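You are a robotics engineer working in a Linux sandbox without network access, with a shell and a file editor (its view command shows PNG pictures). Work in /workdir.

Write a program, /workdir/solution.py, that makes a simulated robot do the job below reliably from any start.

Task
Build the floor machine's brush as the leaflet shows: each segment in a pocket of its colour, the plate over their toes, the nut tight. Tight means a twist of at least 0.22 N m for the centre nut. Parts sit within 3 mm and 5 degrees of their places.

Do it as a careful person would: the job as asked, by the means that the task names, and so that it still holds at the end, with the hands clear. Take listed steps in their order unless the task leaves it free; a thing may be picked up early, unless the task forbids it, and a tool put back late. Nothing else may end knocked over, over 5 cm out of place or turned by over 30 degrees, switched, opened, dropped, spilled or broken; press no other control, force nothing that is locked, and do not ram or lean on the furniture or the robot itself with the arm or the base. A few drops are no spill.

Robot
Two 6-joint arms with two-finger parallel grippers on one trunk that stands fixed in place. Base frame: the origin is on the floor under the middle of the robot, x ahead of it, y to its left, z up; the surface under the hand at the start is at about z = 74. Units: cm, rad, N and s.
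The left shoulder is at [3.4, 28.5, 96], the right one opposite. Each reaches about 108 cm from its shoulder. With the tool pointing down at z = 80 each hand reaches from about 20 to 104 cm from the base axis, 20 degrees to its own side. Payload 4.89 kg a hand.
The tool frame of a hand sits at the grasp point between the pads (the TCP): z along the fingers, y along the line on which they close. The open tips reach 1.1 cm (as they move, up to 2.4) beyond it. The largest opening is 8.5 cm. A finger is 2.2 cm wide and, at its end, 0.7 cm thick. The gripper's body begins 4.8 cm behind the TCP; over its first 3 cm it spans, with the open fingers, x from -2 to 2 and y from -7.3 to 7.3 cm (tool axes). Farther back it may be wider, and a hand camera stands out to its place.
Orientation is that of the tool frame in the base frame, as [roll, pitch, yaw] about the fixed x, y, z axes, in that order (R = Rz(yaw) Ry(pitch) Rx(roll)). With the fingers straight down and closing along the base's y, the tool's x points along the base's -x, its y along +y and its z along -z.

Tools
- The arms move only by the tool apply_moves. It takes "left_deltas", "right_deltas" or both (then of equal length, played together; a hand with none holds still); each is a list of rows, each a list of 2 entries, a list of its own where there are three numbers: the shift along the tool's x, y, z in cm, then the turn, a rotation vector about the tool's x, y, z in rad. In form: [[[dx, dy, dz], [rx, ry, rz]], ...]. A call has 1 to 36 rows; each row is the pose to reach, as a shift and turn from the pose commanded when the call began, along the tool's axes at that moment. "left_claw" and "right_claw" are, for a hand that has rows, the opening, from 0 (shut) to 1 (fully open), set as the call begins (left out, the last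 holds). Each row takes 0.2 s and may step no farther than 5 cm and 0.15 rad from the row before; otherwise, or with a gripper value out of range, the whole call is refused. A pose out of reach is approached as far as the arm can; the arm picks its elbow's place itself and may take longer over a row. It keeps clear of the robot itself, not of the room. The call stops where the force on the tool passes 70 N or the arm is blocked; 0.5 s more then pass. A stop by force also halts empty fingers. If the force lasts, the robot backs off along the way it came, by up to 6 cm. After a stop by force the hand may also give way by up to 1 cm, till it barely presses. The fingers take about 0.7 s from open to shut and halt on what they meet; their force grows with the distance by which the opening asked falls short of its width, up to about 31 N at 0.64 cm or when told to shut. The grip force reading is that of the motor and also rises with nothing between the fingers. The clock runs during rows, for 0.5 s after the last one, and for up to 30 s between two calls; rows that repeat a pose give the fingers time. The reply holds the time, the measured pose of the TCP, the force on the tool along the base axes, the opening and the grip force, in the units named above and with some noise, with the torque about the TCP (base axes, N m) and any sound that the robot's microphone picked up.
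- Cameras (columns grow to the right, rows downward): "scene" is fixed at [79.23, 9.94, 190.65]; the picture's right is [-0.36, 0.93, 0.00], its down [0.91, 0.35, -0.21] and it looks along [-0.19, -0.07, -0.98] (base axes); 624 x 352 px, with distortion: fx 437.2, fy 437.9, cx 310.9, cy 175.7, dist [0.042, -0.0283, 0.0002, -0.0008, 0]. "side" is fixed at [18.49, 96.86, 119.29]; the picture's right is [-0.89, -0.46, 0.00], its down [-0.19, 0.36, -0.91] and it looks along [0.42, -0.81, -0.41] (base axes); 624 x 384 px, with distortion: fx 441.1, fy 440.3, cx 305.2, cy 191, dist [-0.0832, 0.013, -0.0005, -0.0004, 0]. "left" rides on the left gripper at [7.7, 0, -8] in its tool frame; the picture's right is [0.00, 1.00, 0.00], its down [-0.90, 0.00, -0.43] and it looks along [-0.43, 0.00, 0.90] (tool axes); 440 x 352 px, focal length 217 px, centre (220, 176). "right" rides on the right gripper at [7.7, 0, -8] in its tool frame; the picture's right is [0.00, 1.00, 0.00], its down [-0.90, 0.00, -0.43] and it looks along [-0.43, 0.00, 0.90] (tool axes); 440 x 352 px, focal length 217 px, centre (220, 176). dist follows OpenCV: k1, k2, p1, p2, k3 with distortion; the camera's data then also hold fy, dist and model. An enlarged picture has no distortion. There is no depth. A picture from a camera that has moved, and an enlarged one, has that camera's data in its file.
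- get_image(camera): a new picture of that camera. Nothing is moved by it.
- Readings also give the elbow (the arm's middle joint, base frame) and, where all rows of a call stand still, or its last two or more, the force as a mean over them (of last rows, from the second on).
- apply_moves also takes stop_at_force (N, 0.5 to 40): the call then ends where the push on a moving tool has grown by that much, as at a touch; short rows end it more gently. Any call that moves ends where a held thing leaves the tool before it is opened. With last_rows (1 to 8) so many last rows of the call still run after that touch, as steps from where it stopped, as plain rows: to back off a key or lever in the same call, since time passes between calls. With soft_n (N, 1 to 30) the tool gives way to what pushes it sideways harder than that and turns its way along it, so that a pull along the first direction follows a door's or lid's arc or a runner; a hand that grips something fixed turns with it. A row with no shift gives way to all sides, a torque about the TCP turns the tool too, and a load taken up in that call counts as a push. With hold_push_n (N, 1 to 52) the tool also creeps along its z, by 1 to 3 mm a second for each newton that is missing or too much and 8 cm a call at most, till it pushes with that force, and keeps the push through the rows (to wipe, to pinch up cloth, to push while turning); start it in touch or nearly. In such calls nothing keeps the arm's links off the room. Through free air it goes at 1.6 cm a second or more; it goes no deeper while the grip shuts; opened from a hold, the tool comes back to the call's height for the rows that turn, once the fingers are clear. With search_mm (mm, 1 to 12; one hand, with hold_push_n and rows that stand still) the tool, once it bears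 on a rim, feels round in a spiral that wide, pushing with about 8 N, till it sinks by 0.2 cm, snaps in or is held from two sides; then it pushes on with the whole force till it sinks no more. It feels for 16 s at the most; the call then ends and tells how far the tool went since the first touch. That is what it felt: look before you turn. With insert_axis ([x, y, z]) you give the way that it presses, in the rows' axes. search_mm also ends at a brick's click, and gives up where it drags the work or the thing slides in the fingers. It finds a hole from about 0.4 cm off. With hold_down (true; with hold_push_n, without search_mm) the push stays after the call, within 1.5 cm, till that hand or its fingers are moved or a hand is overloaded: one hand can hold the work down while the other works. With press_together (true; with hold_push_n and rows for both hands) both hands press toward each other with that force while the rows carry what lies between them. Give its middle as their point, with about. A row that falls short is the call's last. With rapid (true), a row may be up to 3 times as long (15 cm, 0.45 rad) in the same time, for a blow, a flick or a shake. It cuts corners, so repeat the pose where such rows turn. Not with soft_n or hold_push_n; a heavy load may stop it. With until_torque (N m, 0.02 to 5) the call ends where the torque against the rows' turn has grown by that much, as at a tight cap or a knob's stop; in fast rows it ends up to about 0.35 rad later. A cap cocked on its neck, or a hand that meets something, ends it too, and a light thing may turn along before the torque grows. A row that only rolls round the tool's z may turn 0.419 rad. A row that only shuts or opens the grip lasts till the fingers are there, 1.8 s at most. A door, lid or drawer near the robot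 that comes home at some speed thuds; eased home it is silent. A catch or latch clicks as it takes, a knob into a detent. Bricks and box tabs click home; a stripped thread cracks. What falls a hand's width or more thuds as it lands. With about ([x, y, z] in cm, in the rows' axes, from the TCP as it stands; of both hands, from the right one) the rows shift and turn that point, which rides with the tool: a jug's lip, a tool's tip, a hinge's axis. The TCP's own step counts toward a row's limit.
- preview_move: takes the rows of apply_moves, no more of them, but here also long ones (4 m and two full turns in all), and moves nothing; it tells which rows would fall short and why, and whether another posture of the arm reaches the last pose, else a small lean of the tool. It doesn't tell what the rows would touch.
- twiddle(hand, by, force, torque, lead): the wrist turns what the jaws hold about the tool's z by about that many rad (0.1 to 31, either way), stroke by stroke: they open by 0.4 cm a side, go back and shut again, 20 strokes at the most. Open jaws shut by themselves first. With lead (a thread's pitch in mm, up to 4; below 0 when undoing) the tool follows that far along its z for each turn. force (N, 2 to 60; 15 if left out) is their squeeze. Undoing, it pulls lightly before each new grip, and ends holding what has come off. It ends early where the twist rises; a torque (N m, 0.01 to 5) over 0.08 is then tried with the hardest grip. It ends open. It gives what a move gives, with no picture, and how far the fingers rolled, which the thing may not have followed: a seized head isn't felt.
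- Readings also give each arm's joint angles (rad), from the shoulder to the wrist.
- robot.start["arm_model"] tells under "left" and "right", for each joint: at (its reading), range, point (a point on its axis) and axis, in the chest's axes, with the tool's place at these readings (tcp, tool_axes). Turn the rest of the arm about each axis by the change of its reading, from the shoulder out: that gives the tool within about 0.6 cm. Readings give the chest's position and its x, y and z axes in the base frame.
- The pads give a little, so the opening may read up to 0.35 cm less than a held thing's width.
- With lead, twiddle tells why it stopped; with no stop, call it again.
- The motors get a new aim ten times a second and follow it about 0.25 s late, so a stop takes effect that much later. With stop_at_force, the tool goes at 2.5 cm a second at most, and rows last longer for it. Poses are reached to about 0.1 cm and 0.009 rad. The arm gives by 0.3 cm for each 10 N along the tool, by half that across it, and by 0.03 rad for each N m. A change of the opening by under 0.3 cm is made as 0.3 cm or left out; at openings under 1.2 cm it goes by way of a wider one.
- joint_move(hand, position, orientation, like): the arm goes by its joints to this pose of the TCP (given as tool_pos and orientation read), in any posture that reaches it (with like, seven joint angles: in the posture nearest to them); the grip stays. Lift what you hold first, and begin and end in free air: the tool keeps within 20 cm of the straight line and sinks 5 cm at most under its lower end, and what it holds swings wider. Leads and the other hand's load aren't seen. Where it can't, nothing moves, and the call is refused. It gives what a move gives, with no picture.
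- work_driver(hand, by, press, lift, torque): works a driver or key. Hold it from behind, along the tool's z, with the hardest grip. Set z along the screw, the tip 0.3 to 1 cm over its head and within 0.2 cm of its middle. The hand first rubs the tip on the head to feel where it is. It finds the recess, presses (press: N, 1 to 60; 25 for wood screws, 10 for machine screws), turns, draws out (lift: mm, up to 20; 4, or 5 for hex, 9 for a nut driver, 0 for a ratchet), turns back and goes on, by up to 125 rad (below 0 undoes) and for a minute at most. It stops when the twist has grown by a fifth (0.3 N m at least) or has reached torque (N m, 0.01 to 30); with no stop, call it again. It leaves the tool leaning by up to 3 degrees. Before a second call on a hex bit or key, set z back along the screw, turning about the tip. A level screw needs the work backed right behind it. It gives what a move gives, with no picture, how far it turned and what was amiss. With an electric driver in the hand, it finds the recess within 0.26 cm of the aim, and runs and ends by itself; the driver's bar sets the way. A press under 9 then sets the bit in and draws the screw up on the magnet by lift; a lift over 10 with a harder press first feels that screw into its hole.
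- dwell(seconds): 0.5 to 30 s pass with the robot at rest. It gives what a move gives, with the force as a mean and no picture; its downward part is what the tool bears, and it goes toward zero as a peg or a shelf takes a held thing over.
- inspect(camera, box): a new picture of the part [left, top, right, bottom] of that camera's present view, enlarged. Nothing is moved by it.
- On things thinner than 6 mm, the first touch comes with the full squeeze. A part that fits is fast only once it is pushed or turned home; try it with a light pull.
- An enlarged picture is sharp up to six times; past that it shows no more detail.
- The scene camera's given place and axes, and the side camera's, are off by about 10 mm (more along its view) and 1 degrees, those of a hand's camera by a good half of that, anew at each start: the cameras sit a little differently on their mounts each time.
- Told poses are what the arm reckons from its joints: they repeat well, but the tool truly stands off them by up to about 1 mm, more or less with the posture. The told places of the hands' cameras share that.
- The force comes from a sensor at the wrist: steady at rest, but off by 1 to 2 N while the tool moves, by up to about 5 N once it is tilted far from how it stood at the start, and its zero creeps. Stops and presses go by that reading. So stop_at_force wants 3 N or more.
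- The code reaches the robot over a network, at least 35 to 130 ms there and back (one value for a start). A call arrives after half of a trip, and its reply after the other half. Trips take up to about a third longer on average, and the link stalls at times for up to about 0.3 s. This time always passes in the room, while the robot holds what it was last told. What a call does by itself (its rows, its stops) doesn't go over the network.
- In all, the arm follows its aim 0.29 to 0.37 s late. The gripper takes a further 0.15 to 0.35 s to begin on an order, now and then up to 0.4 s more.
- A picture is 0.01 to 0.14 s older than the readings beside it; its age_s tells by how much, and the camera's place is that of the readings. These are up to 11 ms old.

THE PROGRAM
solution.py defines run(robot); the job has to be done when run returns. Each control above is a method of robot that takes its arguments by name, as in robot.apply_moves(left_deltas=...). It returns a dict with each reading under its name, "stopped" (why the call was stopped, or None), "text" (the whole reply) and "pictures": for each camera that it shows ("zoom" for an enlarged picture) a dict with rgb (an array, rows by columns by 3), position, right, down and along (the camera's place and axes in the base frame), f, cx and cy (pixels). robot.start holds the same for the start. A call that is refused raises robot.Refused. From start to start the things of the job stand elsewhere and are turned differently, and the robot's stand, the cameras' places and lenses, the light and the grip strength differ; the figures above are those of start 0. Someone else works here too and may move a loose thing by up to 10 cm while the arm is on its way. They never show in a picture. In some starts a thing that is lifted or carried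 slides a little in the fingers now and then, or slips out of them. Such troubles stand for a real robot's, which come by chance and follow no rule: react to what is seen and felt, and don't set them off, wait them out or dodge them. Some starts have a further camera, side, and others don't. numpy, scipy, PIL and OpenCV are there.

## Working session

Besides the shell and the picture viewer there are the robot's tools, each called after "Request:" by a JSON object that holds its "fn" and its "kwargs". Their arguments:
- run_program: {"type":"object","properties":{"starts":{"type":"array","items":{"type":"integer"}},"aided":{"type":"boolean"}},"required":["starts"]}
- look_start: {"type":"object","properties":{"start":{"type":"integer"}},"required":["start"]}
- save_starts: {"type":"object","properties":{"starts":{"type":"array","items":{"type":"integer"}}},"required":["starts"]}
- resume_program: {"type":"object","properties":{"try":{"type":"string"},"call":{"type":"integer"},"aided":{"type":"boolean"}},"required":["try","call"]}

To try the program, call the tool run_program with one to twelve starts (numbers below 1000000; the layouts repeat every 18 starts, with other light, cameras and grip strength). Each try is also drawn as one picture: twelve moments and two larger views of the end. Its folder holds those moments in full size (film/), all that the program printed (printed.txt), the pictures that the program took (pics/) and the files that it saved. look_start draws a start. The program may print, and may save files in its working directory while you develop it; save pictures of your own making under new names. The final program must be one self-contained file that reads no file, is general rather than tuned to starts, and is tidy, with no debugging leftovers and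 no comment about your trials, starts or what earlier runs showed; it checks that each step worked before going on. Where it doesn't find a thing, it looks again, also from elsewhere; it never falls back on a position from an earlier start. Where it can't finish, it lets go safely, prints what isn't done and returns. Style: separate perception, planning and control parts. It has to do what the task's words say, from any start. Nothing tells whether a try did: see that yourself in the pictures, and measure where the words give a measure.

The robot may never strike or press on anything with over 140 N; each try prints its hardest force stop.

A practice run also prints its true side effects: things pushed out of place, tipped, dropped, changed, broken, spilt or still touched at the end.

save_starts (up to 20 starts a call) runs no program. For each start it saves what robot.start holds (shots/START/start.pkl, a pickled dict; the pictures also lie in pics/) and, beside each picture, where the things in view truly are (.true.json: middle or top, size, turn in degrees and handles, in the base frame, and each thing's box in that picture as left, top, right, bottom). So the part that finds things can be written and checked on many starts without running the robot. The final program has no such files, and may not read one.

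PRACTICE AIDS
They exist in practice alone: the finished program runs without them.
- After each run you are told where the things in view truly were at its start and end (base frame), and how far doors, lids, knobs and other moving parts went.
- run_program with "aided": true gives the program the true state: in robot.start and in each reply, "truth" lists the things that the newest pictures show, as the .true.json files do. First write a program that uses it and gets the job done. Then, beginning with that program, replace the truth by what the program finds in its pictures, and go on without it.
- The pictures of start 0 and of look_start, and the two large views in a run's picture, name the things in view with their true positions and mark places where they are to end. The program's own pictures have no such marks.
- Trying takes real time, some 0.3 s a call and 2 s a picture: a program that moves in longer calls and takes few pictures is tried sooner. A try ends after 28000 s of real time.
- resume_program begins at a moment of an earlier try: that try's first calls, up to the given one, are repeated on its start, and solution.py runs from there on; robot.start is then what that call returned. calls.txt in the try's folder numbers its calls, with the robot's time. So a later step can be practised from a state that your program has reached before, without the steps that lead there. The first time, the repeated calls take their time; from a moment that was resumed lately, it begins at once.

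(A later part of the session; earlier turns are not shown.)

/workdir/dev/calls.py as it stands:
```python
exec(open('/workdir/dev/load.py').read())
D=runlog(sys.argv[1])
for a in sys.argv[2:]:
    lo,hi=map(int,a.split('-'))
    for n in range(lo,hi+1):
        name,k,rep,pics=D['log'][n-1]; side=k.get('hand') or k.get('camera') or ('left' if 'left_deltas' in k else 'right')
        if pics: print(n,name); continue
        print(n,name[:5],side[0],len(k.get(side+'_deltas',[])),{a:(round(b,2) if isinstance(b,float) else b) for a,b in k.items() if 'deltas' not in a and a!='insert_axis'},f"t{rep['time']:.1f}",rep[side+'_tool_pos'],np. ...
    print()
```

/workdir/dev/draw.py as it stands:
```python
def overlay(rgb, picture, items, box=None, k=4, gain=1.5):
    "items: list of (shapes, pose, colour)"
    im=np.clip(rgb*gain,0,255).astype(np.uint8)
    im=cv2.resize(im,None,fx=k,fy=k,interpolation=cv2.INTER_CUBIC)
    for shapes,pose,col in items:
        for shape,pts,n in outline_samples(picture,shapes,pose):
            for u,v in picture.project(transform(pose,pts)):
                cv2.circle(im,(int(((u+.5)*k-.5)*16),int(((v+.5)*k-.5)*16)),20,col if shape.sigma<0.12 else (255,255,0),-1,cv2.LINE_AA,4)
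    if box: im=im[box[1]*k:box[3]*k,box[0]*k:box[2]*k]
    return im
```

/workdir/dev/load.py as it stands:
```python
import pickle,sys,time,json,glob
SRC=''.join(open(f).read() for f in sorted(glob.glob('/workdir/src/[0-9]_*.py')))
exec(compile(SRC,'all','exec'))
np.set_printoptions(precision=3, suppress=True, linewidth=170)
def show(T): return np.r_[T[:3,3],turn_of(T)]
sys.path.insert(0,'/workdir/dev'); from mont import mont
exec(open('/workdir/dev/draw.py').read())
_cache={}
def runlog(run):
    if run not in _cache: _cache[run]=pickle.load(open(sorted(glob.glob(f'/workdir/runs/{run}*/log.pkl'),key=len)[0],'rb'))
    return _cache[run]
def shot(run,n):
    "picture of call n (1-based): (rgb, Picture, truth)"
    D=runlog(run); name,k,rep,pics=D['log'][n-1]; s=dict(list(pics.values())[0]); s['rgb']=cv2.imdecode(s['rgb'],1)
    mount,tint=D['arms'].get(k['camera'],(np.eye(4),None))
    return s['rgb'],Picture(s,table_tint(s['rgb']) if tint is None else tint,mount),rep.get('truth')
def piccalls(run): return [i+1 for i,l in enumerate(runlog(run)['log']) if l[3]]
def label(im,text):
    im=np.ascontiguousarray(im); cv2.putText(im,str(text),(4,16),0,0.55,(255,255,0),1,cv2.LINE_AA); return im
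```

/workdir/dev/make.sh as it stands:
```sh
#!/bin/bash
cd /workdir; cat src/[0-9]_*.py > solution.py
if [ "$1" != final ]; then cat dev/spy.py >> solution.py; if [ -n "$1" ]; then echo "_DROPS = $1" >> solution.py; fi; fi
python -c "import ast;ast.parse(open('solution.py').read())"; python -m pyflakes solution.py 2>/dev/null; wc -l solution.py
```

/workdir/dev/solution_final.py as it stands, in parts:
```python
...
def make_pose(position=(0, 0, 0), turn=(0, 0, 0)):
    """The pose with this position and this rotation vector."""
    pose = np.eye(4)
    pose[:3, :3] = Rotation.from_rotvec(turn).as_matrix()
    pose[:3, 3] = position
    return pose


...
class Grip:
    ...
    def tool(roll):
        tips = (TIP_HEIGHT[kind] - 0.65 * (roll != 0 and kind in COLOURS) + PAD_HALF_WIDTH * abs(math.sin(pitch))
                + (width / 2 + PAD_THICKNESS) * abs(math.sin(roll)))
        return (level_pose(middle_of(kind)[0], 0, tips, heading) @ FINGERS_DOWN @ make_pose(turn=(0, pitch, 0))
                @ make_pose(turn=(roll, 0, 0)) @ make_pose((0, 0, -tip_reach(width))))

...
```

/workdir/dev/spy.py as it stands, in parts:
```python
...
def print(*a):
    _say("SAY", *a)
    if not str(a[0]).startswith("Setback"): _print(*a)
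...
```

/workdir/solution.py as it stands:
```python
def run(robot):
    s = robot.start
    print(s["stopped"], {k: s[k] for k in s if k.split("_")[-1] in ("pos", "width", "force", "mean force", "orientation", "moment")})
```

```bash
cd /workdir && for d in runs/02[0-6]_*; do [ -f $d/trace.txt ] && echo -n "$(basename $d | sed s/_start/:/) $(grep -h 'FELT \(plate\|nut\)' $d/trace.txt | awk '{printf "%s%s ", substr($4,1,1), $5}') z $(grep -h calib $d/trace.txt | sed -E 's/.*\(([0-9.-]+),([0-9.-]+),([0-9.-]+),.*/\3/' | tr '\n' ' ')| "; done | fold -w 200; dev/make.sh
```

```text
021:5006 p-0.04 n-0.03  z 75.51 75.41 | 021:52 p-0.02 n-0.08  z 75.38 75.42 | 021:53 p-0.0 n-0.04  z 75.37 75.41 | 021:54 p-0.03 n-0.06  z 75.47 75.36 | 021:55 p0.05 n0.05  z 75.43 75.33 | 021:57 p0.0
 n-0.04  z 75.41 75.47 | 023:7000 p0.05 n-0.06  z 75.42 75.38 | 023:7001 p0.06 n-0.08  z 75.37 75.48 | 023:7002 p-0.0 n-0.07  z 75.40 75.35 | 023:7003 p-0.01 n-0.03  z 75.37 75.37 | 023:7004 p-0.02 n0
.03  z 75.46 75.36 | 023:7005 p0.02 n-0.07  z 75.36 75.37 | 023:7006 p0.04 n0.06  z 75.30 75.33 | 023:7007 p0.03 n-0.04  z 75.36 75.40 | 023:7008 p0.04 n-0.03  z 75.40 75.39 | 023:7009 p-0.0 n-0.07  z
 75.37 75.34 | 023:7010 p0.01 n-0.01  z 75.37 75.32 | 023:7011 p-0.01 n-0.03  z 75.40 75.35 | 024:58 p-0.03 n0.01  z 75.39 75.29 | 024:59 p0.03 n-0.08  z 75.40 75.47 | 024:60 p0.02 n-0.03  z 75.42 75.
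33 | 024:61 p0.02 n-0.1  z 75.41 75.43 | 024:62 p-0.06 n-0.02  z 75.41 75.32 | 026:8000 p0.07 n-0.16  z 75.37 75.28 | 2097 solution.py
```

Request:
{"fn": "run_program", "kwargs": {"starts": [9018,9019]}}

```text
start 9018: the program ran to its end; ended at 936 s after 324 calls; force stops 0; side effects: none; picture: runs/033_start9018/film.png
truly, at the start (base frame, cm): brush disc middle [54.9, 7.7, 76.5], turned 3.0 degrees; brush segment middle [75.4, 47.9, 76.5], turned -81.0 degrees; brush segment middle [70.4, 39.0, 76.5], turned 3.0 degrees; brush segment middle [48.3, -31.0, 76.5], turned 60.0 degrees; brush segment middle [73.7, 29.5, 76.5], turned -105.0 degrees; brush segment middle [50.8, -11.4, 76.5], turned -169.0 degrees; brush segment middle [67.9, -43.0, 76.5], turned 119.0 degrees; brush segment middle [56.6, 30.9, 76.5], turned -31.0 degrees; brush segment middle [76.7, -30.8, 76.5], turned -113.0 degrees; clamp plate middle [58.8, 53.2, 74.8], turned 55.0 degrees; centre nut middle [66.2, -16.6, 74.8], turned -38.0 degrees; brush leaflet middle [86.1, -2.6, 87.3], turned -86.0 degrees
truly, at the end (base frame, cm): brush disc middle [54.9, 7.8, 76.5], turned 4.0 degrees; brush segment middle [63.4, 8.4, 78.0], turned 4.0 degrees; brush segment middle [60.5, 14.2, 78.0], turned 49.0 degrees; brush segment middle [54.4, 16.2, 78.0], turned 94.0 degrees; brush segment middle [49.3, 1.3, 78.0], turned -131.0 degrees; brush segment middle [55.5, -0.7, 78.0], turned -86.0 degrees; brush segment middle [61.4, 2.2, 78.0], turned -41.0 degrees; brush segment middle [46.4, 7.2, 78.0], turned -176.0 degrees; brush segment middle [48.5, 13.4, 78.0], turned 139.0 degrees; clamp plate middle [54.9, 7.7, 77.0], turned 81.0 degrees; centre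 nut middle [54.9, 7.8, 78.6], turned -58.0 degrees
The brush is built.
calls 324 robot 936s real 554s

start 9019: the program ran to its end; ended at 2191 s after 851 calls; force stops 0; side effects: none; picture: runs/033_start9019/film.png
truly, at the start (base frame, cm): brush disc middle [61.9, -3.7, 76.5], turned 1.0 degrees; brush segment middle [47.2, 18.9, 76.5], turned 76.0 degrees; brush segment middle [89.8, 35.8, 76.5], turned 170.0 degrees; brush segment middle [53.5, -30.5, 76.5], turned -142.0 degrees; brush segment middle [74.1, 21.1, 76.5], turned 180.0 degrees; brush segment middle [68.6, -22.7, 76.5], turned 1.0 degrees; brush segment middle [67.0, -53.3, 76.5], turned 176.0 degrees; brush segment middle [64.2, 28.5, 76.5], turned 96.0 degrees; brush segment middle [71.8, -42.2, 76.5], turned 13.0 degrees; clamp plate middle [88.1, 19.0, 74.8], turned 19.0 degrees; centre nut middle [67.0, -31.3, 74.8], turned 94.0 degrees
truly, at the end (base frame, cm): brush disc middle [56.0, -29.9, 76.5], turned -15.0 degrees; brush segment middle [53.8, -38.1, 78.0], turned -105.0 degrees; brush segment middle [51.7, -22.5, 78.0], turned 120.0 degrees; brush segment middle [47.8, -27.7, 78.0], turned 165.0 degrees; brush segment middle [63.4, -25.7, 78.0], turned 30.0 degrees; brush segment middle [58.2, -21.7, 78.0], turned 75.0 degrees; brush segment middle [60.2, -37.3, 78.0], turned -60.0 degrees; brush segment middle [64.2, -32.1, 78.0], turned -15.0 degrees; brush segment middle [48.6, -34.2, 78.0], turned -150.0 degrees; clamp plate middle [56.0, -29.9, 77.0], turned 4.0 degrees; centre nut middle [56.0, -29.9, 78.6], turned -6.0 degrees
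truly, parts that move: light switch rocker turns from -7 (shut) to 7 (open) degrees: 7 at the start, 7 to 7 on the way, 7 at the end
Stopped: a nut part would not go to its place
Not done: the nut is not tight
calls 851 robot 2191s real 1202s
```

```bash
cd /workdir && grep -E "calib|home|FELT|twiddle|SAY" runs/033_start9019/trace.txt | cut -c1-220 | head -26; python dev/calls.py 033_start9019 214-219 2>&1 | cut -c1-220; sed -n 60,146p src/1_shapes.py
```

```text
[21 28s] calib [0.041, -0.301, -1.756, -0.004, 0.006, -0.007] (61.94,-3.80,75.37,0.9) 0.16 None
[34 51s] calib [-0.234, 0.212, -1.642, 0.005, -0.0, 0.001] (61.88,-3.73,75.40,0.8) 0.13 None
[37 60s] SAY Setback with a red part: it is not where it was
[60 116s] home 0.06 [ 0.   -0.01  0.06]
[77 154s] home -0.01 [ 0.06  0.06 -0.01]
[94 190s] home -0.01 [ 0.04 -0.03 -0.02]
[110 223s] home -0.0 [-0.05 -0.01 -0.  ]
[129 271s] home -0.0 [ 0.19  0.01 -0.  ]
[146 307s] home 0.0 [0.03 0.06 0.  ]
[163 346s] home 0.09 [0.02 0.02 0.09]
[179 381s] home -0.02 [-0.   -0.02 -0.01]
[196 414s] home -0.04 [ 0.03  0.08 -0.04]
[203 430s] FELT plate -0.19
[219 469s] home 0.11 [0.05 0.05 0.11]
[220 537s]    twiddle {'by': 20, 'force': 15, 'torque': 0.32} [61.74, -3.78, 81.25] w 5.24  20.001
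[222 605s]    twiddle {'by': 20, 'force': 15, 'torque': 0.32} [61.79, -3.78, 80.79] w 5.24  16.755
[224 632s]    twiddle {'by': 20, 'force': 15, 'torque': 0.32} [61.79, -3.78, 80.75] w 5.24 the twist at the wrist rose to the torque asked for 1.414
[226 646s]    twiddle {'by': 20, 'force': 15, 'torque': 0.32} [61.79, -3.78, 80.76] w 5.32 the twist at the wrist rose to the torque asked for 0.0
[233 665s] FELT nut -0.34
[233 665s] SAY Setback with a nut part: it is not on the stud
[377 1011s] SAY Setback with a nut part: it is not where it was
[443 1182s] SAY Setback with a nut part: it is not where it was
[448 1190s] SAY Setback with a nut part: it is not where it was
[512 1353s] SAY Setback with a nut part: it is not where it was
[530 1399s] SAY Setback with a nut part: it is not where it was
[587 1540s] SAY Setback with a nut part: it is not where it was
214 apply r 20 {} t459.7 [63.13, -9.69, 85.03] [3.14, -0.0, -1.28] w 3.52 F [-0.2, -0.2, 0.7] M [0.01, -0.05, 0.0] 38.0 
215 apply r 12 {} t462.8 [61.83, -3.72, 85.12] [-3.14, -0.0, -0.01] w 3.52 F [-0.2, -0.5, -0.3] M [0.06, -0.05, -0.01] 37.4 
216 get_image
217 apply r 3 {} t464.2 [61.9, -3.77, 85.12] [3.14, 0.0, -0.01] w 3.52 F [-0.5, 0.0, 0.3] M [-0.01, -0.06, 0.0] 37.6 
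218 apply r 6 {'stop_at_force': 7} t466.0 [61.9, -3.9, 82.94] [3.14, -0.0, -0.0] w 3.52 F [-0.7, 0.4, 0.5] M [-0.08, -0.11, 0.0] 37.4 
219 apply r 16 {'stop_at_force': 7} t468.9 [61.92, -3.78, 81.6] [3.14, -0.01, -0.0] w 3.52 F [0.5, -0.5, 0.3] M [0.0, -0.03, -0.02] 37.2 stopped in row 12 (right hand): the force on the t



def seat(pocket):
    """A seated segment's pose on the disc."""
    return level_pose(0, 0, 0, pocket * math.pi / 4) @ make_pose((SEAT_RADIUS, 0, 0))


def mark_shape(pocket):
    corners = box(MARK_RADIUS - 2.5, MARK_RADIUS + 2.5, 0.6, 0, 0)[::2]
    turned = transform(level_pose(0, 0, 0, pocket * math.pi / 4), corners)
    return Shape(f"mark {pocket}", turned, pocket_colour(pocket), "grey")


def disc_shapes(filled=()):
    """The disc with segments in the pockets named."""
    shapes = [Shape("rim", cylinder(DISC_RADIUS, -DISC_THICKNESS, 0.0), "grey", "table", 0.08)]
    for pocket in POCKETS:
        if pocket in filled:
            shapes += [replace(shape, name=f"{shape.name} {pocket}", sigma=max(shape.sigma, 0.1))
                       for shape in placed(segment_shapes(pocket_colour(pocket)), seat(pocket))]
        else:
            shapes.append(mark_shape(pocket))
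    return shapes


PLATE_RIM = Shape("rim", cylinder(PLATE_RADIUS, 0.0, 0.3), "grey", "table", 0.1)
PLATE_HOLE = Shape("hole", cylinder(HOLE_RADIUS, PLATE_HEIGHT, sides=24), "bore")
NUT_BODY = Shape("body", cylinder(NUT_RADIUS, COLLAR_HEIGHT, NUT_HEIGHT, sides=32), "grey", "table", 0.12)
NUT_RINGS = [Shape("ring", cylinder(BRASS_RADIUS, height, sides=24), "brass", facing=facing)
             for height, facing in ((NUT_HEIGHT, 1), (0.0, -1))]
LEAFLET_BOARD = Shape("board", np.array([(u * LEAFLET_SLANT, v * LEAFLET_HALF_WIDTH, u * LEAFLET_HEIGHT)
                                         for u in (0, 1) for v in (-1, 1)]), "grey", "table", 0.2)
LEAFLET_BULK = Shape("bulk", np.vstack([LEAFLET_BOARD.corners, box(0, LEAFLET_DEPTH, LEAFLET_HALF_WIDTH, 0, 0)]))


def tip_reach(opening):
    """How far the fingertips reach beyond the TCP at this opening."""
    return 2.43 - 1.36 * (opening / FULL_OPENING) ** 2.6


def hand_shapes(opening):
    """What the hand's camera sees of the gripper, in the tool's frame."""
    tip = tip_reach(opening)
    pad = box(-1.15, 1.15, 0.45, tip - 3.83, tip + 0.02) + (0, opening / 2 + 0.4, 0)
    back = box(-0.9, 0.9, 0.5, tip - 3.83, tip - 0.9) + (0, opening / 2 + 0.8, 0)
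    linkage = np.vstack([box(-1.35, 1.35, 1.15, tip - 3.93, tip - 3.93) + (0, opening / 2 + 0.75, 0),
                         box(-1.9, 1.9, 2.4, -5.5, -5.5) + (0, opening / 4 + 3, 0)])
    return [Shape("body", box(-2, 2, 4, -7, -5.5))] + [
        Shape("finger", corners * (1, side, 1)) for corners in (pad, back, linkage) for side in (-1, 1)]


def shapes_of(kind):
    return {"plate": [PLATE_RIM], "nut": [NUT_BODY, *NUT_RINGS]}.get(kind) or segment_shapes(kind)


def middle_of(kind):
    """The middle of a part's bulk, in its own frame."""
    middles = {"plate": (0, 0, 0.15), "nut": (0, 0, NUT_HEIGHT / 2)}
    return np.array(middles.get(kind, (BLOCK_MIDDLE, 0, SEGMENT_HEIGHT / 2)))


@dataclass(eq=False)
class Part:
    """A loose part: its kind ("red", "blue", "plate" or "nut"), where it lies, and how well it was seen.

    It is `surveyed` if several pictures gave its pose, and `fallen` unless it stands upright on the table.
    """

    kind: str
    pose: np.ndarray
    rating: float = math.inf
    surveyed: bool = False
    fallen: bool = False

    @property
    def is_segment(self):
        return self.kind in COLOURS

    @property
    def middle(self):
        return transform(self.pose, middle_of(self.kind))

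    @property
    def shapes(self):
        return placed(shapes_of(self.kind), self.pose)
```

```bash
cd /workdir && sed -n 1,330p src/2_perception.py
```

```text
# ======================================================================================
# Perception
# ======================================================================================

CELL = 0.25
WORK_AREA = (20.0, 125.0, -75.0, 75.0)
ON_TABLE = (3.0, 3.0, 0, 0, 0, 0.5)
SEGMENT_POINTS = np.array(list(itertools.product(np.linspace(-4, 4, 9), (-1, 1), (0.5, 2.5, 4.5))))
CAMERA = make_pose((7.7, 0, -7.95), (0, -0.4456, 0)) @ level_pose(0, 0, 0, math.pi / 2)


def ramp(values, low, high):
    return np.clip((values - low) / (high - low), 0, 1)


def log_colours(rgb):
    return np.log(cv2.GaussianBlur(rgb.astype(np.float32), (0, 0), 0.8) + 6)


def table_tint(rgb):
    """The table's log colour in a wide picture, where it is the one large green surface."""
    logs = log_colours(rgb).reshape(-1, 3)
    green = logs[:, 1] - (logs[:, 0] + logs[:, 2]) / 2
    lit = (logs[:, 1] > math.log(45)) & (np.abs(logs[:, 0] - logs[:, 2]) < 0.5)
    return np.median(logs[lit & (green > np.percentile(green[lit], 92) - 0.05)], axis=0)


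def material_maps(rgb, tint):
    """For each material, how surely (0 to 1) each pixel shows it.

    The plate's bore mirrors the table, so it is greener or darker than what surrounds it.
    """
    red, green, blue = np.moveaxis(log_colours(rgb) - tint.astype(np.float32), 2, 0)
    maps = {"red": ramp(red - green, 0.35, 0.85) * ramp(green - blue, 0.7, 0.4),
            "blue": ramp(blue - red, 0.2, 0.7),
            "brass": ramp(green - blue, 0.1, 0.5) * ramp(red - green, 0.0, 0.12) * ramp(red - green, 1.3, 0.9),
            "dark": ramp(green, -0.35, -0.85)}
    plain = ramp(np.abs(red - blue), 0.65, 0.35)
    greenness = green - (red + blue) / 2
    maps["table"] = ramp(greenness, -0.11, -0.02) * plain * ramp(green, -1.0, -0.65)
    maps["grey"] = (1 - maps["table"]) * (1 - maps["red"]) * (1 - maps["blue"])
    bore = 8 * greenness - green
    maps["bore"] = ramp(bore - cv2.GaussianBlur(bore, (0, 0), 14), 0.0, 0.2)
    return maps


def inset_map(mask):
    """Each pixel's distance from the mask's edge or the picture's."""
    return cv2.distanceTransform(np.pad(mask[1:-1, 1:-1], 1), cv2.DIST_L2, 3)


class Picture:
    """One picture with its camera's geometry.

    `told` is the camera's pose as the robot gives it, and `tool` the pose of the hand that it rides on.
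    """

    def __init__(self, shot, tint, mount):
        rgb, self.f = shot["rgb"], shot["f"]
        self.centre = np.array([shot["cx"], shot["cy"]]) - 0.5
        if shot.get("dist") is not None:
            lens = np.array([[self.f, 0, self.centre[0]], [0, shot.get("fy", self.f), self.centre[1]], [0, 0, 1]])
            ideal = lens.copy()
            ideal[1, 1] = self.f
            rgb = cv2.undistort(rgb, lens, np.asarray(shot["dist"], float), None, ideal)
        axes = np.column_stack([shot["right"], shot["down"], shot["along"]])
        self.told = make_pose(shot["position"], Rotation.from_matrix(axes).as_rotvec())
        self.pose, self.tool = self.told @ mount, self.told @ np.linalg.inv(CAMERA)
        self.maps = material_maps(rgb, tint)
        self.inset = inset_map(np.ones(rgb.shape[:2], np.uint8))

    def cover(self, shapes, margin=0.0):
        """The pixels that these placed shapes cover."""
        mask = np.zeros(self.inset.shape, np.uint8)
        for shape in shapes:
            depths = (shape.corners - self.pose[:3, 3]) @ self.pose[:3, 2] - 1
            ahead, behind = depths > 0, depths <= 0
            shares = (depths[ahead, None] / (depths[ahead, None] - depths[behind]))[..., None]
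            cuts = shape.corners[ahead, None] * (1 - shares) + shape.corners[behind] * shares
            corners = np.vstack([shape.corners[ahead], cuts.reshape(-1, 3)])
            if len(corners):
                hull = cv2.convexHull(np.round(self.project(corners)).astype(np.int32))
                cv2.fillConvexPoly(mask, hull, 1)
                scale = self.pixels_per_cm(shape.corners[ahead].mean(axis=0))
                cv2.polylines(mask, [hull], True, 1, 1 + int(2 * margin * scale))
        return mask > 0

    def without(self, shapes, margin=0.25):
        """The picture less what these placed shapes cover."""
        rest = copy.copy(self)
        rest.inset = np.minimum(self.inset, inset_map(np.uint8(~self.cover(shapes, margin))))
        return rest

    def project(self, points, camera=None):
        local = transform(np.linalg.inv(self.pose if camera is None else camera), points)
        return self.centre + self.f * local[..., :2] / np.maximum(local[..., 2:], 0.1)

    def shows(self, pixels, border=0):
        column, row = np.moveaxis(np.clip(pixels + 0.5, 0, np.array(self.inset.shape[::-1]) - 1).astype(int), -1, 0)
        return self.inset[row, column] > border

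    def sample(self, image, pixels):
        """The image's values at a 2-d array of pixel places; 0 outside the picture."""
        return cv2.remap(image, np.clip(pixels, -9, 9999).astype(np.float32), None, cv2.INTER_LINEAR)

    def pixels_per_cm(self, point):
        return self.f / max((point - self.pose[:3, 3]) @ self.pose[:3, 2], 1.0)


class PlanView:
    """A picture laid out on a level plane; rows run along the base's x, columns along its y."""

    def __init__(self, picture, height):
        self.picture, self.height, self.origin = picture, height, np.array(WORK_AREA[::2])
        x, y = np.meshgrid(np.arange(*WORK_AREA[:2], CELL), np.arange(*WORK_AREA[2:], CELL), indexing="ij")
        self.points = np.dstack([x, y, np.full_like(x, height)])
        self.pixels = picture.project(self.points)
        self.seen = picture.shows(self.pixels).astype(np.float32)

    def __getitem__(self, material):
        return self.picture.sample(self.picture.maps[material], self.pixels) * self.seen

    def ring_mean(self, image, inner, outer):
        """At each cell, the image's mean over the seen part of a ring around it, and that part's share."""
        steps = np.arange(-int(outer / CELL), int(outer / CELL) + 1) * CELL
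        radii = np.hypot(*np.meshgrid(steps, steps))
        kernel = ((radii >= inner) & (radii <= outer)).astype(np.float32)
        total, share = (cv2.filter2D(layer, -1, kernel / kernel.sum(), borderType=cv2.BORDER_CONSTANT)
                        for layer in (image, self.seen))
        return total / np.maximum(share, 0.05), share

    def table_top(self):
        """The cells within the outline of all that is seen of the table."""
        mask = cv2.erode(np.uint8(self["table"] > 0.8), np.ones((7, 7), np.uint8))
        if mask.any():
            cv2.fillConvexPoly(mask, cv2.convexHull(cv2.findNonZero(mask)), 1)
        return mask > 0

    def silhouette(self, shapes, pose, corner=(0, 0), size=None):
        """The cells that a thing covers, in a window of the view."""
        mask, eye = np.zeros(size or self.seen.shape, np.uint8), self.picture.pose[:3, 3]
        for shape in shapes:
            rays = transform(pose, shape.corners) - eye
            cast = eye[:2] + rays[:, :2] * (self.height - eye[2]) / np.minimum(rays[:, 2:], -1.0)
            cells = ((cast - self.origin) / CELL - corner)[:, ::-1]
            cv2.fillConvexPoly(mask, cv2.convexHull(np.round(cells * 16).astype(np.int32)), 1, shift=4)
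        return mask


def best_cell(scores):
    return np.unravel_index(np.argmax(scores), scores.shape)


# ---- Fitting a thing's outline to the edges in pictures ----

def outline_samples(picture, shapes, pose):
    """Yields, for each shape, visible points on its outline (in the thing's frame) and their outward normals."""
    eye = relative(pose, picture.pose)[:3, 3]
    shapes = [shape for shape in shapes
              if not shape.facing or shape.facing * unit(eye - shape.corners[0])[2] > 0.15]
    pixels = [picture.project(transform(pose, shape.corners)).astype(np.float32) for shape in shapes]
    hulls = [cv2.convexHull(corners, returnPoints=False).ravel() for corners in pixels]
    scale = picture.pixels_per_cm(pose[:3, 3])
    sides = []
    for corners, hull in zip(pixels, hulls):
        along = corners[np.roll(hull, -1)] - corners[hull]
        normals = along[:, ::-1] * (1, -1) / np.maximum(np.linalg.norm(along, axis=1, keepdims=True), 1e-6)
        sides.append((normals, np.sum(normals * corners[hull], axis=1), np.linalg.norm(along, axis=1)))
    for index, (shape, hull) in enumerate(zip(shapes, hulls)):
        if len(hull) < 3:
            continue
        normals, _, lengths = sides[index]
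        ends = np.cumsum(lengths)
        places = np.linspace(0, ends[-1], int(np.clip(ends[-1] / max(2.5, 0.12 * scale), 12, 300)), endpoint=False)
        side = np.searchsorted(ends, places, side="right")
        part = (1 - (ends[side] - places) / lengths[side])[:, None]
        points = shape.corners[hull[side]] * (1 - part) + shape.corners[np.roll(hull, -1)[side]] * part
        spots = picture.project(transform(pose, points))
        keep = picture.shows(spots, 4)
        for other, (other_normals, offsets, _) in zip(shapes, sides):
            if other is not shape and other.name not in ("rim", "body"):
                margin = 1 + scale * (other.sigma if other.sigma > shape.sigma else 0)
                keep &= np.max(spots @ other_normals.T - offsets, axis=1) > margin
        if keep.any():
            yield shape, points[keep], normals[side][keep]


def find_edges(picture, shape, spots, normals, reach):
    """How far out along each normal the shape's edge lies (pixels), and whether one was found."""
    step, span = 0.5, 5
    offsets = np.arange(-int(reach / step) - span, int(reach / step) + span + 1) * step
    lines = spots[:, None] + normals[:, None] * offsets[None, :, None]
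    inside = picture.sample(picture.maps[shape.inside], lines)
    outside = picture.sample(picture.maps[shape.outside], lines) if shape.outside else 1 - inside
    kernel = np.r_[np.ones(span), 0, -np.ones(span)].astype(np.float32)[None] / (2 * span)
    response = cv2.filter2D((inside - outside) * picture.shows(lines), -1, kernel)[:, span - 1:1 - span]
    offsets = offsets[span - 1:1 - span]
    peak = 1 + np.argmax((response * (1 - 0.3 * (offsets / reach) ** 2))[:, 1:-1], axis=1)
    before, here, after = (response[np.arange(len(spots)), peak + k] for k in (-1, 0, 1))
    fraction = np.clip(0.5 * (after - before) / np.maximum(2 * here - before - after, 1e-4), -1, 1)
    return offsets[peak] + step * fraction, here > (0.52 if shape.outside == "table" else 0.35)


@dataclass
class Fit:
    """A fitted pose; for each shape, how many outline points were looked for and how many agree."""

    pose: np.ndarray
    sought: dict
    agreed: dict

    def support(self, *names):
        """The share of these shapes' visible outline that lies on edges of the picture."""
        sought, agreed = (sum(n for name, n in counts.items() if name.startswith(names))
                          for counts in (self.sought, self.agreed))
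        return agreed / max(sought, 8)


def fit_outline(pictures, shapes, guess, freedom, reach=1.0):
    """Moves a thing from `guess` till its outline lies on the pictures' edges, sought within `reach`.

    `freedom` is the expected error of the guess along and about the thing's axes; 0 holds one fixed.
    """
    free = np.flatnonzero(freedom)
    prior = np.diag(1 / np.asarray(freedom, float)[free] ** 2)
    change = np.zeros(6)

    def moved(by):
        return guess @ make_pose(by[:3], by[3:])

    for width in reach * np.array([1, 1, 0.6, 0.35, 0.2, 0.12, 0.12]):
        pose, nudged = moved(change), [moved(change + 1e-4 * np.eye(6)[axis]) for axis in free]
        normal_matrix, gradient = prior.copy(), -prior @ change[free]
        sought, agreed = {}, {}
        for picture in pictures:
            for shape, points, normals in outline_samples(picture, shapes, pose):
                world = transform(pose, points)
                spots, scale = picture.project(world), picture.pixels_per_cm(world.mean(axis=0))
                sigma = math.hypot(shape.sigma * scale, 0.3)
                window = max(width * scale, 2.5 * sigma, 3.0)
                misses, found = find_edges(picture, shape, spots, normals, window)
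                slopes = np.column_stack([np.sum((picture.project(transform(other, points)) - spots) * normals, axis=1)
                                          for other in nudged]) / 1e-4
                weights = found / (1 + (misses / max(0.35 * window, sigma)) ** 2) ** 2 / sigma ** 2
                normal_matrix += slopes.T @ (slopes * weights[:, None])
                gradient += slopes.T @ (weights * misses)
                close = found & (np.abs(misses) < max(2 * sigma, 0.08 * scale, 1.2))
                sought[shape.name] = sought.get(shape.name, 0) + len(points)
                agreed[shape.name] = agreed.get(shape.name, 0) + int(close.sum())
        change[free] += np.linalg.solve(normal_matrix, gradient)
    return Fit(moved(change), sought, agreed)


# ---- Finding things ----

def find_disc(picture, height):
    """The disc's pose, roughly: a large round patch on the table with red and blue spokes. Or None."""
    view = PlanView(picture, height)
    table = view["table"]
    within, share = view.ring_mean(table, 0, DISC_RADIUS - 0.5)
    beside, _ = view.ring_mean(table, DISC_RADIUS + 0.5, DISC_RADIUS + 2)
    scores = (beside - 4 * within) * (share > 0.6)
    cell = best_cell(scores)
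    offsets = view.points[..., :2] - view.points[cell][:2]
    spokes = np.abs(np.linalg.norm(offsets, axis=2) - MARK_RADIUS) < 2.5
    angles = np.arctan2(offsets[spokes][:, 1], offsets[spokes][:, 0])
    wave = np.mean((view["red"] - view["blue"])[spokes] * np.exp(4j * angles))
    if scores[cell] < 0.3 or abs(wave) < 0.04:
        return None
    return level_pose(*view.points[cell], np.angle(wave) / 4)


def find_leaflet(pictures, table):
    """The leaflet's pose, from where its lower edge and sides stand out against the table. Or None."""
    lower = [((0, v, 0), (-1, 0, 0)) for v in np.linspace(-19, 19, 10)]
    sides = [((u * LEAFLET_SLANT, side * LEAFLET_HALF_WIDTH, u * LEAFLET_HEIGHT), (0, side, 0))
             for u in np.linspace(0.04, 0.3, 5) for side in (-1, 1)]
    points, outward = (np.array(column, float) for column in zip(*lower, *sides))
    places = np.array(list(itertools.product(np.arange(55, 120, 1.0), np.arange(-45, 45, 1.0), [table])))
    best, best_score = None, 0.45
    for yaw in np.radians(np.arange(-24, 25, 4)):
        turn, edges = level_pose(0, 0, 0, yaw), 0.0
        for picture in pictures:
            inner, outer = (picture.project(places[:, None] + transform(turn, points + 1.2 * way * outward))
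                            for way in (-1, 1))
            edges = np.maximum(edges, picture.sample(1 - picture.maps["table"] - picture.maps["dark"], inner)
                               * picture.sample(picture.maps["table"], outer))
        scores = edges.mean(axis=1)
        if scores.max() > best_score:
            best, best_score = level_pose(*places[scores.argmax()], yaw), scores.max()
    return None if best is None else fit_outline(pictures, [LEAFLET_BOARD], best, (2, 2, 0, 0, 0, 0.1), 2.0).pose


def find_plate(picture, floor):
    """The plate, if it shows: a grey round patch of its size with table all round it."""
    view = PlanView(picture, floor + 0.3)
    within, share = view.ring_mean(view["grey"], 0, PLATE_RADIUS - 0.4)
    beside, _ = view.ring_mean(view["table"], PLATE_RADIUS + 0.3, PLATE_RADIUS + 1.3)
    scores = (beside - 3 * (1 - within)) * (share > 0.9)
    cell = best_cell(scores)
    if scores[cell] < 0.3:
        return []
    fit = fit_outline([picture], [PLATE_RIM], level_pose(*view.points[cell][:2], floor), (2, 2, 0, 0, 0, 0))
    return [Part("plate", fit.pose, fit.support("rim") + scores[cell])] if fit.support("rim") > 0.5 else []


def find_nut(picture, floor):
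    """The nut, if it shows: a brass ring in a small dark body."""
    view = PlanView(picture, floor + NUT_HEIGHT)
    brass, _ = view.ring_mean(view["brass"], 0, BRASS_RADIUS + 0.1)
    body, share = view.ring_mean(view["grey"] * (1 - view["brass"]), 0.9, 1.5)
    dark, _ = view.ring_mean(view["dark"], 0.9, 1.5)
    beside, _ = view.ring_mean(view["table"] + view["red"] + view["blue"], 3.0, 4.0)
    scores = brass * body * (0.3 + dark) * ramp(beside, 0.3, 0.7) * (share > 0.9)
    cell = best_cell(scores)
    if scores[cell] < 0.04:
        return []
    fit = fit_outline([picture], shapes_of("nut"), level_pose(*view.points[cell][:2], floor), (1, 1, 0, 0, 0, 0), 0.5)
    rating = fit.support("body") + scores[cell]
    return [Part("nut", fit.pose, rating)] if fit.support("body") > 0.3 and rating > 0.8 else []


def rough_segments(view, blob, cell, shapes, floor):
    """The two poses near this cell in which a segment best covers the blob and little beside it."""
    half, slack = 36, 12
    wide = half + slack
    window = np.pad(view.seen * (2.0 * blob - 1), wide)[cell[0]:cell[0] + 2 * wide + 1, cell[1]:cell[1] + 2 * wide + 1]
    tries = []
    for yaw in np.arange(12) * math.pi / 12:
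        pose = level_pose(*view.points[cell][:2], floor, yaw)
```

```bash
cd /workdir && cat dev/load.py; cat > dev/t_off.py <<'E'
exec(open('/workdir/dev/load.py').read())
D=runlog(sys.argv[1]); hi=int(sys.argv[2])
last={}
off={'left':np.zeros(3),'right':np.zeros(3)}
for n,(name,k,rep,pics) in enumerate(D['log'][:hi],1):
    for s in ('left','right'):
        if s+'_tool_pos' in rep and not pics: last[s]=np.array(rep[s+'_tool_pos'])
    if pics:
        side=k['camera']; p=list(pics.values())[0]
        axes=np.column_stack([p['right'],p['down'],p['along']])
        told=make_pose(p['position'],Rotation.from_matrix(axes).as_rotvec()); tool=told@np.linalg.inv(CAMERA)
        d=tool[:3,3]-last[side]
        off[side]=off[side]+0.5*np.clip(d-off[side],-.15,.15)
        if n>int(sys.argv[3]): print(n,name[:3],side[0],np.round(d,2),np.round(off[side],2),'own',np.round(tool[:3,3]-rep[side+'_tool_pos'],2) if side+'_tool_pos' in rep else None)
E
python dev/t_off.py 033_start9019 233 150; python dev/calls.py 033_start9019 195-203 226-233 | cut -c1-200
```

```text
import pickle,sys,time,json,glob
SRC=''.join(open(f).read() for f in sorted(glob.glob('/workdir/src/[0-9]_*.py')))
exec(compile(SRC,'all','exec'))
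np.set_printoptions(precision=3, suppress=True, linewidth=170)
def show(T): return np.r_[T[:3,3],turn_of(T)]
sys.path.insert(0,'/workdir/dev'); from mont import mont
exec(open('/workdir/dev/draw.py').read())
_cache={}
def runlog(run):
    if run not in _cache: _cache[run]=pickle.load(open(sorted(glob.glob(f'/workdir/runs/{run}*/log.pkl'),key=len)[0],'rb'))
    return _cache[run]
def shot(run,n):
    "picture of call n (1-based): (rgb, Picture, truth)"
    D=runlog(run); name,k,rep,pics=D['log'][n-1]; s=dict(list(pics.values())[0]); s['rgb']=cv2.imdecode(s['rgb'],1)
    mount,tint=D['arms'].get(k['camera'],(np.eye(4),None))
    return s['rgb'],Picture(s,table_tint(s['rgb']) if tint is None else tint,mount),rep.get('truth')
def piccalls(run): return [i+1 for i,l in enumerate(runlog(run)['log']) if l[3]]
def label(im,text):
    im=np.ascontiguousarray(im); cv2.putText(im,str(text),(4,16),0,0.55,(255,255,0),1,cv2.LINE_AA); return im
153 get l [ 0.02 -0.06 -0.2 ] [-0.02 -0.02 -0.19] own None
160 ins l [ 0.   -0.08 -0.19] [-0.01 -0.05 -0.19] own None
167 get l [ 0.   -0.09 -0.18] [-0.   -0.07 -0.18] own None
169 get l [ 0.01 -0.04 -0.18] [ 0.   -0.06 -0.18] own None
176 ins l [-0.12 -0.08 -0.19] [-0.06 -0.07 -0.18] own None
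183 get l [-0.11 -0.08 -0.17] [-0.08 -0.07 -0.18] own None
185 get l [-0.1  -0.11 -0.2 ] [-0.09 -0.09 -0.19] own None
190 ins l [-0.08 -0.14 -0.19] [-0.09 -0.12 -0.19] own None
192 get l [-0.08 -0.09 -0.19] [-0.08 -0.1  -0.19] own None
207 get r [-0.18 -0.19 -0.34] [-0.11 -0.11 -0.33] own None
212 ins r [-0.13 -0.18 -0.33] [-0.12 -0.15 -0.33] own None
216 get r [-0.2  -0.13 -0.33] [-0.16 -0.14 -0.33] own None
195 apply l 28 {'stop_at_force': 7} t409.9 [61.84, -3.81, 80.82] [-3.14, -0.0, 1.18] w 3.16 F [0.2, 0.2, -1.6] M [-0.01, 0.02, -0.01] 37.3 stopped in row 16 (left hand): the force on the to
196 apply l 20 {'hold_push_n': 9, 'search_mm': 3} t413.7 [61.91, -3.68, 79.21] [-3.14, -0.0, 1.18] w 3.16 F [0.0, 0.6, -1.7] M [-0.09, -0.01, -0.01] 37.9 stopped in row 17 (left hand): it sank and bea
197 apply l 5 {'left_claw': 0.52} t415.9 [61.91, -3.67, 79.21] [-3.14, -0.0, 1.18] w 4.45 F [0.0, 0.3, 0.7] M [-0.03, -0.02, 0.0] 0.0 
198 apply l 5 {} t417.6 [61.9, -3.68, 84.31] [-3.14, -0.0, 1.18] w 4.45 F [0.0, 0.3, -0.1] M [-0.03, -0.02, -0.03] 0.1 
199 apply l 3 {'left_claw': 0.61} t418.8 [61.85, -3.72, 86.38] [3.14, 0.0, 1.2] w 5.24 F [0.0, 0.1, 0.1] M [0.0, 0.0, -0.01] 0.0 
200 apply l 5 {'left_claw': 0.61} t420.5 [61.86, -3.72, 86.37] [3.14, 0.0, 1.2] w 5.24 F [0.0, 0.1, 0.3] M [0.0, 0.0, -0.01] 0.0 
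201 apply l 16 {'stop_at_force': 6} t424.3 [61.87, -3.72, 80.19] [-3.14, -0.0, 1.2] w 5.24 F [0.3, 0.5, 0.5] M [-0.07, 0.02, -0.01] 0.1 
202 apply l 16 {'stop_at_force': 4} t427.9 [61.89, -3.74, 78.54] [3.14, 0.0, 1.2] w 5.24 F [0.2, 0.1, 1.0] M [-0.01, 0.04, 0.01] 0.6 stopped in row 15 (left hand): the force on the to
203 apply l 6 {} t429.8 [61.89, -3.76, 86.24] [3.14, 0.0, 1.2] w 5.24 F [-0.1, 0.4, 0.0] M [-0.06, -0.02, -0.02] 0.1 

226 twidd r 0 {'hand': 'right', 'by': 20, 'force': 15, 'torque': 0.32, 'lead': 1.25} t645.9 [61.79, -3.78, 80.76] [3.14, 0.01, 2.13] w 5.32 F [-0.1, 0.3, -0.8] M [-0.08, -0.02, -0.02] 0.0 the twist at
227 apply r 4 {} t647.4 [61.78, -3.8, 84.35] [3.14, 0.01, 2.13] w 5.32 F [-0.1, -0.6, 0.0] M [0.04, -0.01, -0.01] 0.0 
228 apply r 20 {'right_claw': 0.0} t652.0 [61.83, -3.78, 85.44] [-3.14, -0.0, -1.88] w 0.0 F [0.5, 0.1, -0.1] M [0.0, 0.08, -0.01] 30.3 
229 apply r 17 {'right_claw': 0.0} t656.1 [61.95, -3.8, 86.34] [-3.14, -0.0, 0.02] w 0.0 F [0.2, 0.2, -0.4] M [-0.04, 0.02, -0.02] 30.6 
230 apply r 5 {'right_claw': 0.0} t657.7 [61.95, -3.8, 86.34] [-3.14, -0.0, 0.02] w 0.0 F [0.1, 0.0, -0.4] M [-0.02, 0.01, -0.02] 30.5 
231 apply r 7 {'stop_at_force': 6} t659.8 [62.0, -3.81, 83.64] [3.14, 0.0, 0.02] w 0.0 F [0.7, -0.2, 0.0] M [0.0, 0.1, 0.01] 30.2 
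232 apply r 16 {'stop_at_force': 4} t663.5 [61.97, -3.82, 81.8] [-3.14, 0.0, 0.02] w 0.0 F [0.4, -0.2, 0.2] M [0.0, 0.06, 0.01] 29.9 stopped in row 15 (right hand): the force on the t
233 apply r 4 {} t665.0 [61.94, -3.82, 86.73] [-3.14, 0.0, 0.02] w 0.0 F [0.0, -0.4, -0.4] M [0.03, -0.02, -0.01] 30.5 
```

```bash
cd /workdir && cat > dev/t_off2.py <<'E'
exec(open('/workdir/dev/load.py').read())
import os
for f in sorted(glob.glob('/workdir/runs/02[1346]_*/log.pkl')+glob.glob('/workdir/runs/033_*/log.pkl')):
    D=pickle.load(open(f,'rb')); last={}; rows={'left':[],'right':[]}
    for n,(name,k,rep,pics) in enumerate(D['log'],1):
        for s in ('left','right'):
            if s+'_tool_pos' in rep and not pics: last[s]=np.array(rep[s+'_tool_pos'])
        if pics:
            side=k['camera']; p=list(pics.values())[0]
            axes=np.column_stack([p['right'],p['down'],p['along']])
            told=make_pose(p['position'],Rotation.from_matrix(axes).as_rotvec()); tool=told@np.linalg.inv(CAMERA)
            d=tool[:3,3]-last[side]; rows[side].append(np.r_[d,tool[:3,:3].T@d])
    out=os.path.basename(os.path.dirname(f)).replace('_start',':')
    for s in rows:
        r=np.array(rows[s])*100; out+=f" {s[0]} base {r[:,:3].mean(0).round().astype(int)} sd {r[:,:3].std(0).round().astype(int)} tool sd {r[:,3:].std(0).round().astype(int)} mz {D['arms'][s][0][2,3]:.1f}"
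    felt=[l.split()[-1] for l in open(f.replace('log.pkl','trace.txt')) if 'FELT plate' in l or 'FELT nut' in l]
    print(out,felt[:2])
E
python dev/t_off2.py
```

```text
021:5006 l base [3 6 0] sd [2 2 2] tool sd [5 5 2] mz -0.6 r base [-8  9  1] sd [2 2 2] tool sd [8 8 3] mz -0.7 ['-0.04', '-0.03']
021:52 l base [8 2 0] sd [2 2 2] tool sd [5 5 3] mz -0.6 r base [ 5 12  1] sd [2 2 2] tool sd [ 9 10  2] mz -0.9 ['-0.02', '-0.08']
021:53 l base [-2  8 -4] sd [6 6 2] tool sd [4 5 2] mz -0.8 r base [-9  6  2] sd [2 2 2] tool sd [8 7 2] mz -0.1 ['-0.0', '-0.04']
021:54 l base [4 4 1] sd [2 2 2] tool sd [4 5 2] mz -0.1 r base [-5  7 -4] sd [8 8 3] tool sd [6 7 2] mz -1.1 ['-0.03', '-0.06']
021:55 l base [-7  1  0] sd [2 2 2] tool sd [5 5 2] mz 1.3 r base [-9 -8  1] sd [2 2 2] tool sd [8 9 2] mz -0.8 ['0.05', '0.05']
021:57 l base [6 1 0] sd [2 1 1] tool sd [5 5 2] mz 0.4 r base [ 5 10  1] sd [2 2 2] tool sd [8 7 3] mz -0.2 ['0.0', '-0.04']
023:7000 l base [ 3 -5  0] sd [2 2 2] tool sd [4 4 2] mz 0.6 r base [12 -2  1] sd [2 2 2] tool sd [9 8 2] mz -0.7 ['0.05', '-0.06']
023:7001 l base [ 4 -5 -2] sd [3 3 1] tool sd [4 6 1] mz 0.5 r base [13 -1  1] sd [1 1 1] tool sd [8 9 2] mz -0.9 ['0.06', '-0.08']
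023:7002 l base [0 9 0] sd [1 1 1] tool sd [6 7 2] mz -0.2 r base [-9  8  1] sd [2 1 2] tool sd [ 7 10  2] mz 0.2 ['-0.0', '-0.07']
023:7003 l base [ 6 -3  0] sd [2 2 2] tool sd [5 5 2] mz -0.6 r base [10  7  1] sd [2 1 2] tool sd [8 9 2] mz 0.4 ['-0.01', '-0.03']
023:7004 l base [-4  4  1] sd [1 2 2] tool sd [4 5 2] mz 0.2 r base [-11   0   2] sd [2 2 2] tool sd [8 7 2] mz 1.4 ['-0.02', '0.03']
023:7005 l base [8 1 0] sd [2 1 2] tool sd [6 4 2] mz -0.5 r base [ 6 11  1] sd [1 2 2] tool sd [9 8 2] mz 0.1 ['0.02', '-0.07']
023:7006 l base [-3 -8 -2] sd [1 2 2] tool sd [6 7 2] mz 0.3 r base [  9 -12  -1] sd [2 2 2] tool sd [10  9  3] mz 0.5 ['0.04', '0.06']
023:7007 l base [-2  7  0] sd [1 2 2] tool sd [4 5 2] mz 0.2 r base [-11   6   1] sd [1 2 2] tool sd [9 8 2] mz 1.2 ['0.03', '-0.04']
023:7008 l base [ 1 -7 -1] sd [1 2 2] tool sd [5 6 2] mz -0.1 r base [11 -6  1] sd [1 2 2] tool sd [7 9 2] mz -0.3 ['0.04', '-0.03']
023:7009 l base [-6 -1  0] sd [1 1 2] tool sd [5 4 2] mz 0.2 r base [ -6 -12   1] sd [1 2 2] tool sd [ 8 10  2] mz 0.4 ['-0.0', '-0.07']
023:7010 l base [-6 -4  0] sd [2 2 2] tool sd [6 4 2] mz -0.6 r base [ -2 -12   2] sd [2 2 2] tool sd [9 9 2] mz 0.5 ['0.01', '-0.01']
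023:7011 l base [-1  5  1] sd [1 1 2] tool sd [3 4 2] mz 0.4 r base [-9  5  1] sd [2 2 2] tool sd [7 7 2] mz 0.4 ['-0.01', '-0.03']
024:58 l base [-3  2  0] sd [2 2 2] tool sd [3 3 2] mz -0.2 r base [-9 -4  2] sd [2 2 2] tool sd [6 7 3] mz -0.0 ['-0.03', '0.01']
024:59 l base [-3  5  1] sd [2 2 2] tool sd [4 4 3] mz -0.1 r base [-9 -1  2] sd [2 2 2] tool sd [6 7 3] mz 0.5 ['0.03', '-0.08']
024:60 l base [ 6 -4  0] sd [2 2 2] tool sd [5 5 2] mz -0.7 r base [12  4  1] sd [2 2 2] tool sd [9 8 2] mz 0.2 ['0.02', '-0.03']
024:61 l base [ 6 -2 -1] sd [2 2 2] tool sd [5 5 2] mz 0.4 r base [10  7  0] sd [1 2 2] tool sd [8 9 3] mz 0.7 ['0.02', '-0.1']
024:62 l base [ 1  9 -1] sd [2 1 2] tool sd [6 7 2] mz 0.3 r base [-11   9   1] sd [2 2 2] tool sd [ 9 10  3] mz 0.1 ['-0.06', '-0.02']
026:8000 l base [-7  2  0] sd [2 2 1] tool sd [5 5 2] mz -0.5 r base [ -8  -8 -13] sd [2 2 1] tool sd [9 8 2] mz -1.6 ['0.07', '-0.16']
033:9018 l base [ 2 -9  0] sd [2 2 2] tool sd [6 5 2] mz -0.8 r base [13 -7  1] sd [2 1 2] tool sd [ 9 10  2] mz -0.4 ['0.0', '-0.08']
033:9019 l base [ -3  -5 -17] sd [6 6 2] tool sd [5 4 2] mz -1.6 r base [  2 -12 -29] sd [14 15  3] tool sd [9 8 3] mz -1.8 ['-0.19', '-0.34']
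```

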